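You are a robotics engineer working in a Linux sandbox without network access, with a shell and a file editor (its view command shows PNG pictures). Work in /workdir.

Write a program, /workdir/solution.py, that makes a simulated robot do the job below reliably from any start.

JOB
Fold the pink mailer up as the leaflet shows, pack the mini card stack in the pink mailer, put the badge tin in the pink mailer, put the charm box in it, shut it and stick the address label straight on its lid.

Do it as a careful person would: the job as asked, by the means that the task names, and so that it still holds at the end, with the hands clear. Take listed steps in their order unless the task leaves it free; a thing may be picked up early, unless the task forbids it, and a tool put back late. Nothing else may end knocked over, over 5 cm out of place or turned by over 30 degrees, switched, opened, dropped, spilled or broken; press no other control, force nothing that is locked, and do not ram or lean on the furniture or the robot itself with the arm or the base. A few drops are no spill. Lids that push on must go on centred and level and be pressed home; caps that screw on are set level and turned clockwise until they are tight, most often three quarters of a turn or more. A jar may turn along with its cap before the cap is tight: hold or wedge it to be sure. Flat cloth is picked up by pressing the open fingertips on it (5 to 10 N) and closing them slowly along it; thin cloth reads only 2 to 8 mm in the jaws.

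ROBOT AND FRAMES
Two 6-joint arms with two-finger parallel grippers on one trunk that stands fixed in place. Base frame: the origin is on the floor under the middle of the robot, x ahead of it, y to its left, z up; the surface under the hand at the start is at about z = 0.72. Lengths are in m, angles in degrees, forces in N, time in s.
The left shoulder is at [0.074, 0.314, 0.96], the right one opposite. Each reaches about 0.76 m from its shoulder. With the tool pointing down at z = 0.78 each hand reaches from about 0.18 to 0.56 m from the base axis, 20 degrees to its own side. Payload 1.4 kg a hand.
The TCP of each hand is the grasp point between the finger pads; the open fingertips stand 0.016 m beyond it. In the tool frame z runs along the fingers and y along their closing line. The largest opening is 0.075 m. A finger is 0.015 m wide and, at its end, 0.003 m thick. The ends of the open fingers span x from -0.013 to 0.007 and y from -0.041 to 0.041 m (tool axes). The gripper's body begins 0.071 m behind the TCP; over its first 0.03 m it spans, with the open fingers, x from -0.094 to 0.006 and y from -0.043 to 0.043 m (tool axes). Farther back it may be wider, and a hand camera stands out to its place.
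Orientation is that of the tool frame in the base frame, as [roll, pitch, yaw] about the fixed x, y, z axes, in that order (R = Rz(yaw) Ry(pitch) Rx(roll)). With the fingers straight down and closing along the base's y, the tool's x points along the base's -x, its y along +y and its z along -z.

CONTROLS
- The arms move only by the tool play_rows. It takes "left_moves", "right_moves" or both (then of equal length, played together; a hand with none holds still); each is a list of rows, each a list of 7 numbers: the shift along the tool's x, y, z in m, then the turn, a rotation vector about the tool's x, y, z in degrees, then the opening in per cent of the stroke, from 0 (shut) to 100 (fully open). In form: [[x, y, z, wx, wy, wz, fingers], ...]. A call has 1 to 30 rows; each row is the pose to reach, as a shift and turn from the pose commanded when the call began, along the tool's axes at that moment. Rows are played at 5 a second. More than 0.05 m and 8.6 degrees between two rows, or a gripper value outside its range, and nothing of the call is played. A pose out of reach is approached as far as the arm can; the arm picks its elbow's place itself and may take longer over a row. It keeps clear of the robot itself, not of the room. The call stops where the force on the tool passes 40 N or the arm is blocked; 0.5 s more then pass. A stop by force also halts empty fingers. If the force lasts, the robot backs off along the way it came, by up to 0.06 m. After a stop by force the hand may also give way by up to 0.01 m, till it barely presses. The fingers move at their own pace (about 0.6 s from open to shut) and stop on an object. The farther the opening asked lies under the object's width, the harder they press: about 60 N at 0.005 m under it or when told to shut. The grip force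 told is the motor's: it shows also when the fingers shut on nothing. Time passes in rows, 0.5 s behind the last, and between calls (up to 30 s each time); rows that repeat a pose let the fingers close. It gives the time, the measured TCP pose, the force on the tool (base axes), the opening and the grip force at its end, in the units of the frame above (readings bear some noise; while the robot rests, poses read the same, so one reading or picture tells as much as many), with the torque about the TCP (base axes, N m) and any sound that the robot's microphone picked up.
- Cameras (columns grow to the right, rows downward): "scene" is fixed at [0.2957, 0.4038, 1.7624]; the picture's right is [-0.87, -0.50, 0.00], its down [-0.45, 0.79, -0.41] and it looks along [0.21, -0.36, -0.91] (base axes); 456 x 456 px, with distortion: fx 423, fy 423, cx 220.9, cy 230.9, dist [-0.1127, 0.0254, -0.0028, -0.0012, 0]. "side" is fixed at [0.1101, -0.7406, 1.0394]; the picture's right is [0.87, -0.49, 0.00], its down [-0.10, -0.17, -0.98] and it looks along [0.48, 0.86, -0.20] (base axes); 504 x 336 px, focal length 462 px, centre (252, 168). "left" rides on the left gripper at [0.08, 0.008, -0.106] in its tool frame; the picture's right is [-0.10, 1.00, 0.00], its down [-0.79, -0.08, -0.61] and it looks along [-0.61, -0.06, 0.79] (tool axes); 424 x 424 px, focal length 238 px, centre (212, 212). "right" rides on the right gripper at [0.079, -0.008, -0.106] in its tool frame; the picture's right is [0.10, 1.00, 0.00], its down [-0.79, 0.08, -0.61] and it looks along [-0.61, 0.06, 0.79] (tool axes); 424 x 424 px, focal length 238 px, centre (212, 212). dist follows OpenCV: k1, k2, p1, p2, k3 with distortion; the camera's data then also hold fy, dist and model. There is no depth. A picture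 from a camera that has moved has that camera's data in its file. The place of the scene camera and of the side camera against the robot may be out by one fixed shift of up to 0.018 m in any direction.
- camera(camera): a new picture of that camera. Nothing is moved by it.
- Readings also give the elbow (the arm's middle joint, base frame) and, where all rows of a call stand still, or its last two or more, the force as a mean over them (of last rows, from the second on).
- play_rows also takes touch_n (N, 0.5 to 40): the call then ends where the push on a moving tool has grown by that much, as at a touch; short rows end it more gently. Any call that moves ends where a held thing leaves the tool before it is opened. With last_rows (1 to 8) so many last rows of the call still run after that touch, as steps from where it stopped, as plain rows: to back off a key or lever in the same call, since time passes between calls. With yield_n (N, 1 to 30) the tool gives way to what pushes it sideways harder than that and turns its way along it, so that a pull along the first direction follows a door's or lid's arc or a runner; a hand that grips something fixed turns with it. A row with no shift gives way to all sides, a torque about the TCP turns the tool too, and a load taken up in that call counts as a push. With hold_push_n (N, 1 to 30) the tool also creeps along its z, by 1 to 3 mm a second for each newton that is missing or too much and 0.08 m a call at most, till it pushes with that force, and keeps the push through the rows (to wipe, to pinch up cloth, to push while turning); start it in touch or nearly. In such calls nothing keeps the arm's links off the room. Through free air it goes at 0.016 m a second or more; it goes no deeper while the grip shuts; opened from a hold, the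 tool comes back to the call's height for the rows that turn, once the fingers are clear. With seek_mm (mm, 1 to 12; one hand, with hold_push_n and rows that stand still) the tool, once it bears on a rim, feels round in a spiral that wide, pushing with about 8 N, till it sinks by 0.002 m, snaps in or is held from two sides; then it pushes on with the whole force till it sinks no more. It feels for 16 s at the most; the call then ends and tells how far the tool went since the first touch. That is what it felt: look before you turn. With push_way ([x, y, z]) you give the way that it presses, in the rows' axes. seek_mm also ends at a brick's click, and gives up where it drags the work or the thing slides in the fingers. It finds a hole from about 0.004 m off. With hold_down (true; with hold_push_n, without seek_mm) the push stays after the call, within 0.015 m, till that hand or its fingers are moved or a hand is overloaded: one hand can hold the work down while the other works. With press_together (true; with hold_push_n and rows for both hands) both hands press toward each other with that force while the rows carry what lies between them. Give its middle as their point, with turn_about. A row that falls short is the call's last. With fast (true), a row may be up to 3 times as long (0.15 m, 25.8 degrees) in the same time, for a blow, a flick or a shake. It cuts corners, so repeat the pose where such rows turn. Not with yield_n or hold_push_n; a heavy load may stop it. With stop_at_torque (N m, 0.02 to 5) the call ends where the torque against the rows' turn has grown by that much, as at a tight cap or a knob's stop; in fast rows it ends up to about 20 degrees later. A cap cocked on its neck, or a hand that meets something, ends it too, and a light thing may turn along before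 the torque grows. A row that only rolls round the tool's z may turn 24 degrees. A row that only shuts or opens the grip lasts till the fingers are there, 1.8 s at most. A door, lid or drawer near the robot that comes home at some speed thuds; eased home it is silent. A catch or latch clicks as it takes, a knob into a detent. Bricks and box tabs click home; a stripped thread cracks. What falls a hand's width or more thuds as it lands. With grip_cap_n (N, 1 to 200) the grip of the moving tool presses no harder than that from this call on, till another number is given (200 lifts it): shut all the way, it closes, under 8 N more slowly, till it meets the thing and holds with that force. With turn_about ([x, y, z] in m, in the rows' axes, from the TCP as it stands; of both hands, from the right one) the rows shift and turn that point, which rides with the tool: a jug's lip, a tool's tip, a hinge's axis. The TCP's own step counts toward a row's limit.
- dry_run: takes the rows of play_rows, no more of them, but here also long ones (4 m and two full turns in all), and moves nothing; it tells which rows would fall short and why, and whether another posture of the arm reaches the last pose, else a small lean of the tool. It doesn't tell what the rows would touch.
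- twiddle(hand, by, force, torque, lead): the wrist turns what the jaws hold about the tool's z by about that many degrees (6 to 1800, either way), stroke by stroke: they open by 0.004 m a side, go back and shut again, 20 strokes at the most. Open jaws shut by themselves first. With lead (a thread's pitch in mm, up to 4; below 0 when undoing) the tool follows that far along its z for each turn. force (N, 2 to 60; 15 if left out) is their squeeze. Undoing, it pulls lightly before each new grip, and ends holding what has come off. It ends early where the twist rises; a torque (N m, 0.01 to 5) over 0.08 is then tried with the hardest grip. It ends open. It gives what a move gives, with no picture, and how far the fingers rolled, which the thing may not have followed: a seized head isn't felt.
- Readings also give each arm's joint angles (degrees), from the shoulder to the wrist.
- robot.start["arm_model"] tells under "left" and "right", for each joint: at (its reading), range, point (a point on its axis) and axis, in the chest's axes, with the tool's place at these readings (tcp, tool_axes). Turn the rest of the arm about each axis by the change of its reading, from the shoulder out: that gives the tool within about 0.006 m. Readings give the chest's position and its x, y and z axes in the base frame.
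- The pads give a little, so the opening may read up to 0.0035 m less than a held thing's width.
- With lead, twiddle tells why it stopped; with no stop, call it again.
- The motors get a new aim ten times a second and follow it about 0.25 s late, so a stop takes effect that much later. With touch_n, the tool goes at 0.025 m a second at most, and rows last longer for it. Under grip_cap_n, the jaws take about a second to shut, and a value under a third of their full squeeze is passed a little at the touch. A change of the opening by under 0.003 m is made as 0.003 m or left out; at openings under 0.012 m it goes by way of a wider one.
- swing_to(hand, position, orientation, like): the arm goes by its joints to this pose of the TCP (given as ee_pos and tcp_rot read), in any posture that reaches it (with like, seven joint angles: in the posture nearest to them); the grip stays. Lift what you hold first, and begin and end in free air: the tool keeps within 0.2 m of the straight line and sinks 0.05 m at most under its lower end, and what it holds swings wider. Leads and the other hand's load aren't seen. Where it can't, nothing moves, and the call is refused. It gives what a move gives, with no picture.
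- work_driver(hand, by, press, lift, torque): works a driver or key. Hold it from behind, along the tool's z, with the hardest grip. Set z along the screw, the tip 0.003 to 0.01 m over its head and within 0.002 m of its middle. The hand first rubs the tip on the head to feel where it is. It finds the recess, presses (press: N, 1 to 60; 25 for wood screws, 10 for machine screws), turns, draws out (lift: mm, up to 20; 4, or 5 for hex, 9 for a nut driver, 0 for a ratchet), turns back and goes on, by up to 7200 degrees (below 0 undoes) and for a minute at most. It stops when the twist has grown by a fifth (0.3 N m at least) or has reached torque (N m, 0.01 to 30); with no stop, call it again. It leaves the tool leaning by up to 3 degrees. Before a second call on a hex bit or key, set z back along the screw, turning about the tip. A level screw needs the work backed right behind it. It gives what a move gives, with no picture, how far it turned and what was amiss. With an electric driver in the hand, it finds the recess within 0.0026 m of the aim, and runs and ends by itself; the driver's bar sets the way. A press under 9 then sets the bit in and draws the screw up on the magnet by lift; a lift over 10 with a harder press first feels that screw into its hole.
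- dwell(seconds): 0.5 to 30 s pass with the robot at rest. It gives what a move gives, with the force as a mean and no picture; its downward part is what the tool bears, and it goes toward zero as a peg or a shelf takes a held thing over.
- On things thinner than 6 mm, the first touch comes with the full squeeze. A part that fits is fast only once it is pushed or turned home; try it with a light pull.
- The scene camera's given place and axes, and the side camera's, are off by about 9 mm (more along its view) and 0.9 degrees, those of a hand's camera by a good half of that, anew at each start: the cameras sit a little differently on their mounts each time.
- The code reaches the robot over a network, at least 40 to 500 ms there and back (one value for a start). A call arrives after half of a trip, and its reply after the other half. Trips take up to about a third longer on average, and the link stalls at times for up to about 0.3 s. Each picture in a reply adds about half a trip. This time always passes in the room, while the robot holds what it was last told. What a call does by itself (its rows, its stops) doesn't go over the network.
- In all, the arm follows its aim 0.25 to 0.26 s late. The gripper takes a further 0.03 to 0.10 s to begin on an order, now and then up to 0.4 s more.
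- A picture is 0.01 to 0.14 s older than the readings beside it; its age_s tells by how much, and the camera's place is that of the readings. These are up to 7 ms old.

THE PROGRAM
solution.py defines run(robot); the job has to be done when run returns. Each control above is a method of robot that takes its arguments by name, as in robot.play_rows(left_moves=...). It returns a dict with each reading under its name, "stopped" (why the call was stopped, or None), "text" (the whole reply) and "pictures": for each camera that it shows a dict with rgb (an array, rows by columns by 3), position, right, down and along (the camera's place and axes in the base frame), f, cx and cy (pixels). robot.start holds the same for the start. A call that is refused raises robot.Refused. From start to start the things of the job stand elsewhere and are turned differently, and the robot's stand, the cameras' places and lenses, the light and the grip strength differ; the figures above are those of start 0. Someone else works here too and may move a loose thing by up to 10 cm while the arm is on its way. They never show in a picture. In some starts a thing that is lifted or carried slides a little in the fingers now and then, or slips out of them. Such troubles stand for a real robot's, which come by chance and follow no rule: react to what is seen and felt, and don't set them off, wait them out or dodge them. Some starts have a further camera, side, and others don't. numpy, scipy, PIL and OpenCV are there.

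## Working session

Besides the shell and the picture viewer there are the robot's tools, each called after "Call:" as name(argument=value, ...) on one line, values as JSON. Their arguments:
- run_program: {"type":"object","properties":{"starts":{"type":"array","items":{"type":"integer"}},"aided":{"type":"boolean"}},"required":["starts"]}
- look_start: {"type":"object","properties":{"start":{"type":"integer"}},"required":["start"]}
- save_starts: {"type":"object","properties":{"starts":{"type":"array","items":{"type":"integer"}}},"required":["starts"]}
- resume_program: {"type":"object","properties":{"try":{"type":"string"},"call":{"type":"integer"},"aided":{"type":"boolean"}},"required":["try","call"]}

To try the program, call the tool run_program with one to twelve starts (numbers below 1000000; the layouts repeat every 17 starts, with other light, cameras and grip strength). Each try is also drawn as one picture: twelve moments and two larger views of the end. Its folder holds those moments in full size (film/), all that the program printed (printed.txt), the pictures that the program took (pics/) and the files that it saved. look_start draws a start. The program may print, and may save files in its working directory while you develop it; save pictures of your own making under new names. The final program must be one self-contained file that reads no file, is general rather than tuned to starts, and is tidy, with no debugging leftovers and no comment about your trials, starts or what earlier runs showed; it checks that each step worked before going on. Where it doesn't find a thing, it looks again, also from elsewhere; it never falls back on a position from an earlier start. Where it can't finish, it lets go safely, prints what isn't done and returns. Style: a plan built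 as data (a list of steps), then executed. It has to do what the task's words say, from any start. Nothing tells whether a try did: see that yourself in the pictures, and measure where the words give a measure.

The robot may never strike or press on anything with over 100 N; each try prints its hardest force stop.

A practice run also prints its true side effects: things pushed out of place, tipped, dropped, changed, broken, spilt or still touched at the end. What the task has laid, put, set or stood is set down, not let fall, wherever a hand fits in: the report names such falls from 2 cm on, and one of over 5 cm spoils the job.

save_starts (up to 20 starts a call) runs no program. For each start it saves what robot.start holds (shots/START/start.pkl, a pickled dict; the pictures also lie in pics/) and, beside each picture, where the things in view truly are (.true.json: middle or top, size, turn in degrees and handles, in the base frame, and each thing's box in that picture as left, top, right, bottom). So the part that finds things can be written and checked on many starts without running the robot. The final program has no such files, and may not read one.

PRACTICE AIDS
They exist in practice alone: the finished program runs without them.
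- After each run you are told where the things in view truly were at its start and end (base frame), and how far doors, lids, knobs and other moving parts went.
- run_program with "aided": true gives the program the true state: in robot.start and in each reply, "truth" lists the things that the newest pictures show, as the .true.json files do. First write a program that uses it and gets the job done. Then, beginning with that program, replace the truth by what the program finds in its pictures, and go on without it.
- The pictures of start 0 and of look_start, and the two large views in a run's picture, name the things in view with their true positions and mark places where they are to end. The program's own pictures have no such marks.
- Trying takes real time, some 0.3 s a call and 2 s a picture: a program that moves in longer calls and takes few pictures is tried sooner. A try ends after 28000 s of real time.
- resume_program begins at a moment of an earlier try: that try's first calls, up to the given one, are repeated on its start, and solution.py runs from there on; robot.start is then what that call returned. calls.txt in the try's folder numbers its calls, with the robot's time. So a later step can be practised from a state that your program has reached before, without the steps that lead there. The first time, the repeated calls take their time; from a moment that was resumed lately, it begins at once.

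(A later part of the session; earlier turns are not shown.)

```bash
cd /workdir; wc -l src/*.py dev/*.py; cat src/a_geom.py
```

```text
   205 src/a_geom.py
   151 src/b_arm.py
   271 src/c_cell.py
   361 src/d_see.py
    90 src/e_things.py
   615 src/f_fold.py
   227 src/g_pack.py
   108 src/h_label.py
   159 src/x_dev.py
    21 src/y1.py
     3 src/y2.py
    39 src/y3.py
    59 src/y4.py
     1 dev/arm.py
    56 dev/c1.py
    13 dev/c2.py
    15 dev/c3.py
    46 dev/c4.py
    32 dev/c5.py
    14 dev/c6.py
     8 dev/c7.py
    26 dev/c8.py
    24 dev/d1.py
    34 dev/d2.py
    24 dev/e1.py
    40 dev/e10.py
    23 dev/e11.py
    40 dev/e12.py
    34 dev/e13.py
    13 dev/e14.py
    20 dev/e2.py
    18 dev/e3.py
    19 dev/e4.py
    36 dev/e5.py
    44 dev/e6.py
    23 dev/e7.py
    44 dev/e8.py
    36 dev/e9.py
     9 dev/f1.py
    13 dev/f2.py
    13 dev/f3.py
     3 dev/f4.py
   629 dev/f_fold_047.py
   579 dev/f_fold_plough.py
    19 dev/g1.py
    15 dev/g2.py
    11 dev/g3.py
    34 dev/kin.py
    67 dev/lib0.py
    14 dev/lib1.py
    35 dev/lib2.py
     4 dev/lib3.py
    11 dev/loc.py
    16 dev/loc2.py
    16 dev/m1.py
     3 dev/mk.py
     4 dev/mk2.py
    17 dev/p1.py
    23 dev/p2.py
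    21 dev/plan.py
    26 dev/r2.py
    13 dev/rl.py
     9 dev/s1.py
    29 dev/s2.py
    11 dev/s3.py
    13 dev/see.py
   273 dev/sim.py
    16 dev/t1.py
     9 dev/t2.py
    41 dev/t3.py
    18 dev/t4.py
    26 dev/t5.py
    16 dev/t6.py
    31 dev/t7.py
     9 dev/t8.py
    12 dev/t9.py
    20 dev/top.py
    10 dev/wl.py
  5130 total
"""Fold the pink mailer, pack it, shut it and label it.

Lengths are in millimetres, angles in degrees, forces in newtons; poses are 4 x 4 matrices.
The mailer's own frame has x toward the lid, y to the left and z up from the table.
"""
from collections import namedtuple
from contextlib import suppress

import cv2
import numpy as np
from scipy.ndimage import map_coordinates
from scipy.optimize import least_squares
from scipy.spatial.transform import Rotation

TABLE = 720.0
CARD = 3.0
LEFT, RIGHT = 1, -1
FRONT, BACK = -1, 1
SIDE = {LEFT: "left", RIGHT: "right"}
END = {FRONT: "front", BACK: "back"}


class Trouble(Exception):
    """A step could not be carried out or did not have its effect."""


class OutOfReach(Trouble):
    """The robot ended a move to keep clear of itself or of a joint's end."""


# ---------------------------------------------------------------- geometry

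def vec(*values):
    return np.array(values, float)


def sin(angle):
    return np.sin(np.radians(angle))


def cos(angle):
    return np.cos(np.radians(angle))


def atan(y, x):
    return np.degrees(np.arctan2(y, x))


def wrap(angle, period=360):
    return (angle + period / 2) % period - period / 2


def unit(v):
    return v / np.linalg.norm(v, axis=-1, keepdims=True)


def turn(axis, angle):
    """Rotation(s) about the x (0), y (1) or z (2) axis."""
    i, j = (axis + 1) % 3, (axis + 2) % 3
    pose = np.tile(np.eye(4), np.shape(angle) + (1, 1))
    pose[..., i, i] = pose[..., j, j] = cos(angle)
    pose[..., j, i] = sin(angle)
    pose[..., i, j] = -sin(angle)
    return pose


def shift(x=0.0, y=0.0, z=0.0):
    pose = np.tile(np.eye(4), np.broadcast(x, y, z).shape + (1, 1))
    pose[..., 0, 3], pose[..., 1, 3], pose[..., 2, 3] = x, y, z
    return pose


def pose_of(six):
    """Pose from a shift and a rotation vector."""
    pose = shift(*six[:3])
    pose[:3, :3] = Rotation.from_rotvec(six[3:], degrees=True).as_matrix()
    return pose


def six_of(pose):
    return np.r_[pose[:3, 3], Rotation.from_matrix(pose[:3, :3]).as_rotvec(degrees=True)]


def apply(pose, points):
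    return np.asarray(points, float) @ np.swapaxes(pose[..., :3, :3], -1, -2) + (
        pose[..., None, :3, 3] if np.ndim(points) > 1 else pose[..., :3, 3])


def about(point, rotation):
    return shift(*point) @ rotation @ shift(*-np.asarray(point, float))


def flat_pose(x, y, heading, z=TABLE):
    return shift(x, y, z) @ turn(2, heading)


def camera_pose(picture):
    pose = shift(*1000 * np.array(picture["position"]))
    pose[:3, :3] = Rotation.from_matrix(np.transpose([picture["right"], picture["down"], picture["along"]])).as_matrix()
    return pose


def heading_of(pose):
    return atan(pose[1, 0], pose[0, 0])


def attitude(fin, toward=0.0, lean=0.0):
    """Fingers down with the gripper's body toward `fin`, then tipped by `lean` toward `toward`."""
    return turn(2, toward) @ turn(1, -np.asarray(lean)) @ turn(2, np.subtract(fin, toward)) @ turn(1, 180)


def grid(*ranges):
    """All combinations of the given values, one array for each range."""
    return [a.ravel() for a in np.meshgrid(*[np.asarray(r, float) for r in ranges], indexing="ij")]


inv = np.linalg.inv


# ---------------------------------------------------------------- the mailer

Panel = namedtuple("Panel", "parent hinge outline")
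HALF_DEPTH, WALL_HEIGHT, LID_DEPTH = 51.5, 63.3, 99.8
EAR_HINGE, OUTER_HINGE, WING_HINGE = 84.9, 88.25, 77.3
CHAIN_END = 218.6


def mailer_panels():
    """Each panel's hinge on its parent, and its outline (out from the hinge, along the hinge)."""
    def strip(length, near, far=None):
        return [(0, -near), (length, -(far or near)), (length, far or near), (0, near)]

    def mirrored(outline, sign):
        return [(u, sign * v) for u, v in outline][::sign]

    ear = [(0, 3.3), (43, 3.3), (47, 7), (47, 44.8), (21.2, 59.7), (0, 59.7)]
    wing = [(0, 0.8), (12, 5.4), (24, 11.2), (38, 23.6), (53.4, 43.6), (53.4, 73.3), (0, 92.5)]
    tuck = [(0, -72.5), (38.5, -72.5), (50.5, -67.5), (55.5, -55.5), (55.5, 55.5), (50.5, 67.5), (38.5, 72.5), (0, 72.5)]
    table = [
        ("base", None, (0, 0, 0), [(u - HALF_DEPTH, v) for u, v in strip(2 * HALF_DEPTH, OUTER_HINGE)]),
        ("front wall", "base", (-HALF_DEPTH, 0, 180), strip(62.5, EAR_HINGE)),
        ("back wall", "base", (HALF_DEPTH, 0, 0), strip(WALL_HEIGHT, EAR_HINGE)),
        ("lid", "back wall", (WALL_HEIGHT, 0, 0), strip(LID_DEPTH, WING_HINGE)),
        ("tuck flap", "lid", (LID_DEPTH, 0, 0), tuck)]
    for s, side in SIDE.items():
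        table += [(f"{side} {end} ear", f"{end} wall", (0, e * s * EAR_HINGE, e * s * 90), mirrored(ear, -e * s))
                  for e, end in END.items()]
        table += [
            (f"{side} outer wall", "base", (0, s * OUTER_HINGE, s * 90), strip(63, 53)),
            (f"{side} wall top", f"{side} outer wall", (63, 0, 0), strip(7, 49)),
            (f"{side} inner wall", f"{side} wall top", (7, 0, 0), strip(60.4, 49, 46)),
            (f"{side} lid wing", "lid", (0, s * WING_HINGE, s * 90), mirrored(wing, -s))]
    return {name: Panel(parent, flat_pose(*hinge, z=0 if parent else CARD / 2), np.array(outline, float))
            for name, parent, hinge, outline in table}


PANELS = mailer_panels()


def beside(panel, points):
    """How far points, given in a panel's frame, lie outside its outline."""
    outline = PANELS[panel].outline
    normals = unit(np.roll(outline, -1, 0) - outline)[:, ::-1] * (1, -1)
    return np.max([points[..., 0] * a + points[..., 1] * b - (a * u + b * v) for (a, b), (u, v) in zip(normals, outline)], axis=0)


class Mailer:
    """Where the mailer stands and how far each of its hinges is folded."""

    def __init__(self, pose, angles=None):
        self.pose = pose
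        self.angles = {**dict.fromkeys(PANELS, 0.0), **(angles or {})}

    def folded(self, angles, pose=None):
        return Mailer(self.pose if pose is None else pose, {**self.angles, **angles})

    def frames(self):
        frames = {None: self.pose}
        for name, panel in PANELS.items():
            frames[name] = frames[panel.parent] @ panel.hinge @ turn(1, -self.angles[name])
        del frames[None]
        return frames

    def point(self, panel, out, along, above=0.0):
        """A point given on a panel; `above` counts from the card's middle toward its inner face."""
        return apply(self.frames()[panel], vec(out, along, above))

    def distance(self, points, without=()):
        nearest = np.full(points.shape[:-1], np.inf)
        for name, frame in self.frames().items():
            if name not in without:
                local = (points - frame[:3, 3]) @ frame[:3, :3]
                nearest = np.minimum(nearest, np.hypot(np.maximum(beside(name, local), 0), local[..., 2]))
        return nearest - CARD / 2


class Block:
    """An upright box that the arms have to keep clear of."""

    def __init__(self, pose, size):
        self.pose, self.size = pose, np.asarray(size, float)

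    def distance(self, points):
        beyond = np.moveaxis(np.abs((points - self.pose[:3, 3]) @ self.pose[:3, :3]) - self.size / 2, -1, 0).copy()
        return np.linalg.norm(np.maximum(beyond, 0), axis=0) + np.minimum(beyond.max(0), 0)
```

```bash
cd /workdir; cat src/c_cell.py
```

```text
# ---------------------------------------------------------------- moving

Stage = namedtuple("Stage", "poses opening mailer touches cost force other", defaults=((), 0.0, FREE, None))
ALONE = ()
ATTITUDES = np.concatenate([attitude(*grid(range(0, 360, 20), np.arange(count) * 360 / count, [lean]))
                            for lean, count in ((0, 1), (12, 6), (24, 12), (36, 16), (48, 18), (60, 22), (70, 24), (80, 24))])
UP = vec(0, 0, 1)
PARK = {s: shift(270, s * 520, 950) @ attitude(s * 20) for s in SIDE}


def pick(stage, index):
    """A stage reduced to some of its variants."""
    return stage._replace(**{field: np.asarray(getattr(stage, field))[index] for field, depth in (("poses", 2), ("cost", 0), ("force", 1))
                             if np.ndim(getattr(stage, field)) > depth})


def picks(stages, indices):
    return [pick(stage, index) for stage, index in zip(stages, indices)]


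def ways_of(stages):
    return [Way(stage.poses, stage.opening, stage.force) for stage in stages]


def placed(attitudes, point, tool_point=FINGERTIP):
    """Tool poses with these attitudes that put a point of the tool at a point of the room."""
    poses = np.array(attitudes)
    poses[..., :3, 3] = point - poses[..., :3, :3] @ tool_point
    return poses


def apart(points, centres, radii):
    """How far each point lies from the nearest of some balls."""
    squares = (points ** 2).sum(-1)[..., None] + (centres ** 2).sum(-1) - 2 * points @ centres.T
    return (np.sqrt(np.abs(squares)) - radii).min(-1)


class Cell:
    """The robot and what is known of the things round it."""

    def __init__(self, robot):
        self.robot = robot
        self.arms = {side: Arm(side, robot.start) for side in SIDE}
        self.mailer = None
        self.station = None     # the place that suits the present work best
        self.blocks = {}        # what the arms keep clear of
        self.places = {}        # where the other things were last seen
        self.packed = {}        # where the things lie in the mailer, in its frame
        self.casts = {}         # each camera's colour cast
        self.scene_error = np.zeros(6)
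        self.sounds = []
        self.effort = 0.0       # what speaks against the move that was planned last
        self.caution = 0.0      # added to the distance that the arms keep from the robot itself

    def call(self, control, **arguments):
        reply = getattr(self.robot, control)(**arguments)
        if "time_s" in reply:
            for arm in self.arms.values():
                arm.read(reply)
        self.sounds += [reply["sound"]] if reply.get("sound") else []
        return reply

    def wait(self, seconds):
        self.call("dwell", seconds=seconds)

    def anchor(self, side):
        """Make the commanded pose the one where the hand is, after a call that did not run to its end."""
        arm = self.arms[side]
        arm.command, arm.aim, arm.force, arm.drift = arm.reading, arm.joints, FREE, np.zeros(6)
        try:
            self.call("swing_to", hand=arm.name, position=(arm.command[:3, 3] / 1000).tolist(),
                      orientation=Rotation.from_matrix(arm.command[:3, :3]).as_euler("xyz", degrees=True).tolist())
        except self.robot.Refused:
            pass

    def play(self, tracks, **options):
        """Play, for one hand or both, lists of (joint angles, opening, force)."""
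        count = max(map(len, tracks.values()))
        limit = vec(49, 8.4) * (3 if options.get("fast") else 1)
        last = {side: self.arms[side].command for side in tracks}
        rows = []
        for i in range(count):
            steps, grips = {}, {}
            for side, track in tracks.items():
                joints, grips[side], force = track[min(i, len(track) - 1)]
                steps[side] = six_of(inv(last[side]) @ self.arms[side].compensated(joints, force))
            parts = int(max(np.linalg.norm(s.reshape(2, 3), axis=1) @ np.diag(1 / limit) @ e for s in steps.values() for e in np.eye(2))) + 1
            rows += [{side: (last[side] @ pose_of(steps[side] * (k + 1) / parts), grips[side]) for side in tracks} for k in range(parts)]
            last = {side: pose for side, (pose, _) in rows[-1].items()}
        for chunk in (rows[i:i + 30] for i in range(0, len(rows), 30)):
            moves = {}
            for side in tracks:
                arm = self.arms[side]
                moves[arm.name + "_moves"] = [[*(six_of(inv(arm.command) @ row[side][0]) / (1000, 1000, 1000, 1, 1, 1)).tolist(),
                                               float(row[side][1] * 100 / OPEN)] for row in chunk]
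            reply = self.call("play_rows", **moves, **options)
            for side, (pose, grip) in chunk[-1].items():
                self.arms[side].command, self.arms[side].grip = pose, grip
            if reply["stopped"] or any("out of reach" in key for key in reply):
                for side in tracks:
                    self.anchor(side)
                if reply["stopped"]:
                    raise Trouble(f"a move ended early ({reply['stopped']})")
                self.caution = min(self.caution + 10, 30)
                raise OutOfReach("a move fell short")

    def track(self, side, ways, pace, after=()):
        """Rows along straight lines through the ways, `pace` millimetres apart at most, from here or after other rows."""
        arm = self.arms[side]
        joints, grip, force = after[-1] if after else (arm.aim, arm.grip, arm.force)
        pose, rows = arm.true_links(joints)[-1], []
        for way in ways:
            goal = pose if way.pose is None else way.pose
            step = six_of(shift(*-FINGERTIP) @ inv(pose) @ goal @ shift(*FINGERTIP))
            push = way.force - force
            count = int(max(np.linalg.norm(step[:3]) / pace, np.linalg.norm(step[3:]) / min(0.9 * pace, 24), np.linalg.norm(push[:3]) / 5) + 0.999) or 1
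            new_grip = grip if way.grip is None else way.grip
            for share in np.arange(1, count + 1) / count:
                joints, room = arm.solve(pose @ about(FINGERTIP, pose_of(step * share)))
                if room < -3:
                    raise Trouble(f"the {arm.name} hand cannot reach along its way")
                rows.append((joints, new_grip if new_grip < grip else grip + (new_grip - grip) * share, force + push * share))
            pose, grip, force = goal, new_grip, force + push
        return rows

    def move(self, side, *ways, pace=10, rest=0, **options):
        rows = self.track(side, ways, pace)
        self.play({side: rows + rows[-1:] * rest}, **options)

    def margins(self, side, joints, stage, at_least=-np.inf):
        """By how much the arm keeps the distance that it should from each thing, for one posture or several."""
        arm, other = self.arms[side], self.arms[-side]
        centres, radii = arm.balls(arm.true_links(joints), stage.opening)
        aimed = arm.balls(arm.links(arm.strained(joints, stage.force)), stage.opening)[0]
        gaps = {"table": (centres[..., 2] - TABLE, np.clip(0.2 * (BEHIND_TIP - 30), -6, 12)),
                "beam": (np.minimum(BEAM.distance(centres), BEAM.distance(aimed) - self.caution), 16)}
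        gaps.update({name: (block.distance(centres), np.clip(BEHIND_TIP / 2, 8, 22))
                     for name, block in self.blocks.items() if name not in stage.touches})
        if stage.other is not ALONE:
            theirs, opening, force = stage.other or (other.aim, other.grip, other.force)
            gaps["other arm"] = (np.minimum(apart(centres, *other.balls(other.true_links(theirs), opening)),
                                            apart(aimed, *other.balls(other.links(other.strained(theirs, force)), opening))
                                            - self.caution), np.where(BEHIND_TIP < 200, 16, 26))
        if stage.mailer is not None:
            fingers = BEHIND_TIP < 75
            gap = np.empty(centres.shape[:-1])
            gap[..., fingers] = stage.mailer.distance(centres[..., fingers, :], stage.touches)
            gap[..., ~fingers] = stage.mailer.distance(centres[..., ~fingers, :])
            gaps["mailer"] = (gap + 7 * np.minimum(gap - radii, 0), np.clip(0.25 * (BEHIND_TIP - 14), -3, 14))
        return {name: (gap - radii - np.maximum(wanted, at_least)).min(-1) for name, (gap, wanted) in gaps.items()}

    def rate(self, side, stage):
        """Joint angles of a stage's poses, and what speaks against each of them (infinite where it is impossible)."""
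        joints, room = self.arms[side].solve(stage.poses)
        cost = np.where(room > 1, stage.cost + np.maximum(9 - room, 0) ** 2 / 10, np.inf)
        possible = np.flatnonzero(np.isfinite(cost))
        for among in (possible[i:i + 150] for i in range(0, len(possible), 150)):
            short = np.maximum(-np.array(list(self.margins(side, joints[among], pick(stage, among)).values())), 0)
            cost[among] += np.where(short.max(0) < 12, (short ** 2).sum(0) / 4, np.inf)
        return joints, cost

    def rate_alike(self, side, stages):
        """Like `rate` for the last of some stages, but with the worst cost of the same variant in any of them."""
        solved = [self.arms[side].solve(stage.poses) for stage in stages]
        total = np.where(np.min([room for _, room in solved], axis=0) > 1, 0, np.inf)
        for (before, _), (after, _) in zip(solved, solved[1:]):
            total[np.abs(after - before).max(1) > 100] = np.inf
        for stage in stages:
            among = np.flatnonzero(np.isfinite(total))
            if len(among):
                total[among] = np.maximum(total[among], self.rate(side, pick(stage, among))[1])
        return solved[-1][0], total

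    def choose(self, side, stages):
        """Of several variants of a move, each given as one pose in every stage, the one that keeps clearest."""
        return picks(stages, self.thread(side, stages, len(stages) - 1))

    def thread(self, side, stages, alike=0):
        """Which pose to take from each stage, so that the arm keeps clear and moves least on the way through them.

        The first `alike` stages take the same variant as the one that follows them.
        """
        layers, total, before = [], np.zeros(1), None
        for stage in stages[alike:]:
            joints, cost = self.rate_alike(side, stages[:alike + 1]) if before is None else self.rate(side, stage)
            among = np.flatnonzero(np.isfinite(cost))
            if not len(among):
                raise Trouble(f"no clear way for the {SIDE[side]} hand")
            joints = joints[among]
            step = np.zeros((len(among), 1))
            if before is not None:
                step = ((joints ** 2).sum(1)[:, None] + (before ** 2).sum(1) - 2 * joints @ before.T) / 250
            sums = np.where(step < 25, step + step ** 2 / 20, np.inf) + total
            layers.append((among, sums.argmin(1)))
            total, before = sums.min(1) + cost[among], joints
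            if not np.isfinite(total).any():
                raise Trouble(f"no smooth way for the {SIDE[side]} hand")
        index, chosen, self.effort = total.argmin(), [], total.min()
        for among, previous in layers[::-1]:
            chosen.insert(0, among[index])
            index = previous[index]
        return chosen[:1] * alike + chosen

    def follow(self, side, stages, **options):
        self.move(side, *ways_of(stages), **options)

    def route(self, side, goal, opening):
        """Corners of a path, straight in the joints, that keeps clear of everything."""
        arm = self.arms[side]
        start = arm.aim

        def margins(joints):
            return np.min(list(self.margins(side, joints, Stage(None, opening, self.mailer), 14).values()), axis=0)

        def advance(a, b):
            """The share of the way from a to b that is clear; less room will do near the path's two ends."""
            shares = np.linspace(0, 1, int(np.abs(b - a).max() / 2.5) + 2)
            path = a + np.outer(shares, b - a)
            need = np.min([np.full(len(path), 4.0)] + [m - 2 + 0.4 * np.abs(path - end).max(1) for end, m in ends], axis=0)
            blocked = np.flatnonzero(margins(path) < need)
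            return shares[max(blocked[0] - 2, 0)] if len(blocked) else 1.0

        def grow(tree, toward, most):
            branch = min(tree, key=lambda nodes: np.linalg.norm(nodes[-1] - toward))
            step = toward - branch[-1]
            step *= min(1, most / (np.linalg.norm(step) + 1e-6))
            share = advance(branch[-1], branch[-1] + step)
            if share:
                tree.append(branch + [branch[-1] + share * step])
            return share

        ends = list(zip((start, goal), margins(np.array([start, goal]))))
        trees, random = ([[start]], [[goal]]), np.random.default_rng(0)
        anchors = np.array([start, goal, (start + goal) / 2, arm.solve(PARK[side])[0]])
        joined = grow(trees[0], goal, np.inf) == 1
        for i in range(1500):
            if joined:
                break
            sample = anchors[random.integers(4)] + random.normal(size=6) * random.uniform(5, 35) + vec(0, -12, 0, 0, 0, 0)
            if grow(trees[i % 2], np.clip(sample, JOINT_RANGE[0] + (5, 5, 10, 5, 15, 5), JOINT_RANGE[1] - (5, 5, 5, 5, 15, 5)), 40):
                joined = grow(trees[1 - i % 2], trees[i % 2][-1][-1], np.inf) == 1
        if not joined:
            raise Trouble(f"no free path for the {arm.name} hand")
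        nodes = trees[0][-1] + trees[1][-1][-2::-1]
        corners = [nodes.pop(0)]
        while nodes:
            skipped = next((i for i in range(len(nodes) - 1, 0, -1) if advance(corners[-1], nodes[i]) == 1), 0)
            corners.append(nodes[skipped])
            nodes = nodes[skipped + 1:]
        return corners

    def travel(self, side, pose, grip=None, pace=12, tries=3):
        """Go through free air to a pose."""
        arm = self.arms[side]
        grip = arm.grip if grip is None else grip
        corners = self.route(side, arm.solve(pose)[0], max(grip, arm.grip))
        rows = []
        for a, b in zip(corners, corners[1:]):
            count = int(np.linalg.norm((b - a) * (1.5, 1.5, 1.5, 1, 1, 0.8)) / pace) + 2
            shares = np.arange(1, count + 1) / count
            rows += [(a + (b - a) * share, grip, FREE) for share in 0.5 * shares + 0.25 * (1 - cos(180 * shares))]
        try:
            self.play({side: rows}, fast=True)
        except OutOfReach:
            if tries == 1:
                raise
            self.travel(side, pose, grip, pace, tries - 1)

    def park(self, side):
        if np.abs(self.arms[side].target - PARK[side]).max() > 5:
            self.travel(side, PARK[side])
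```

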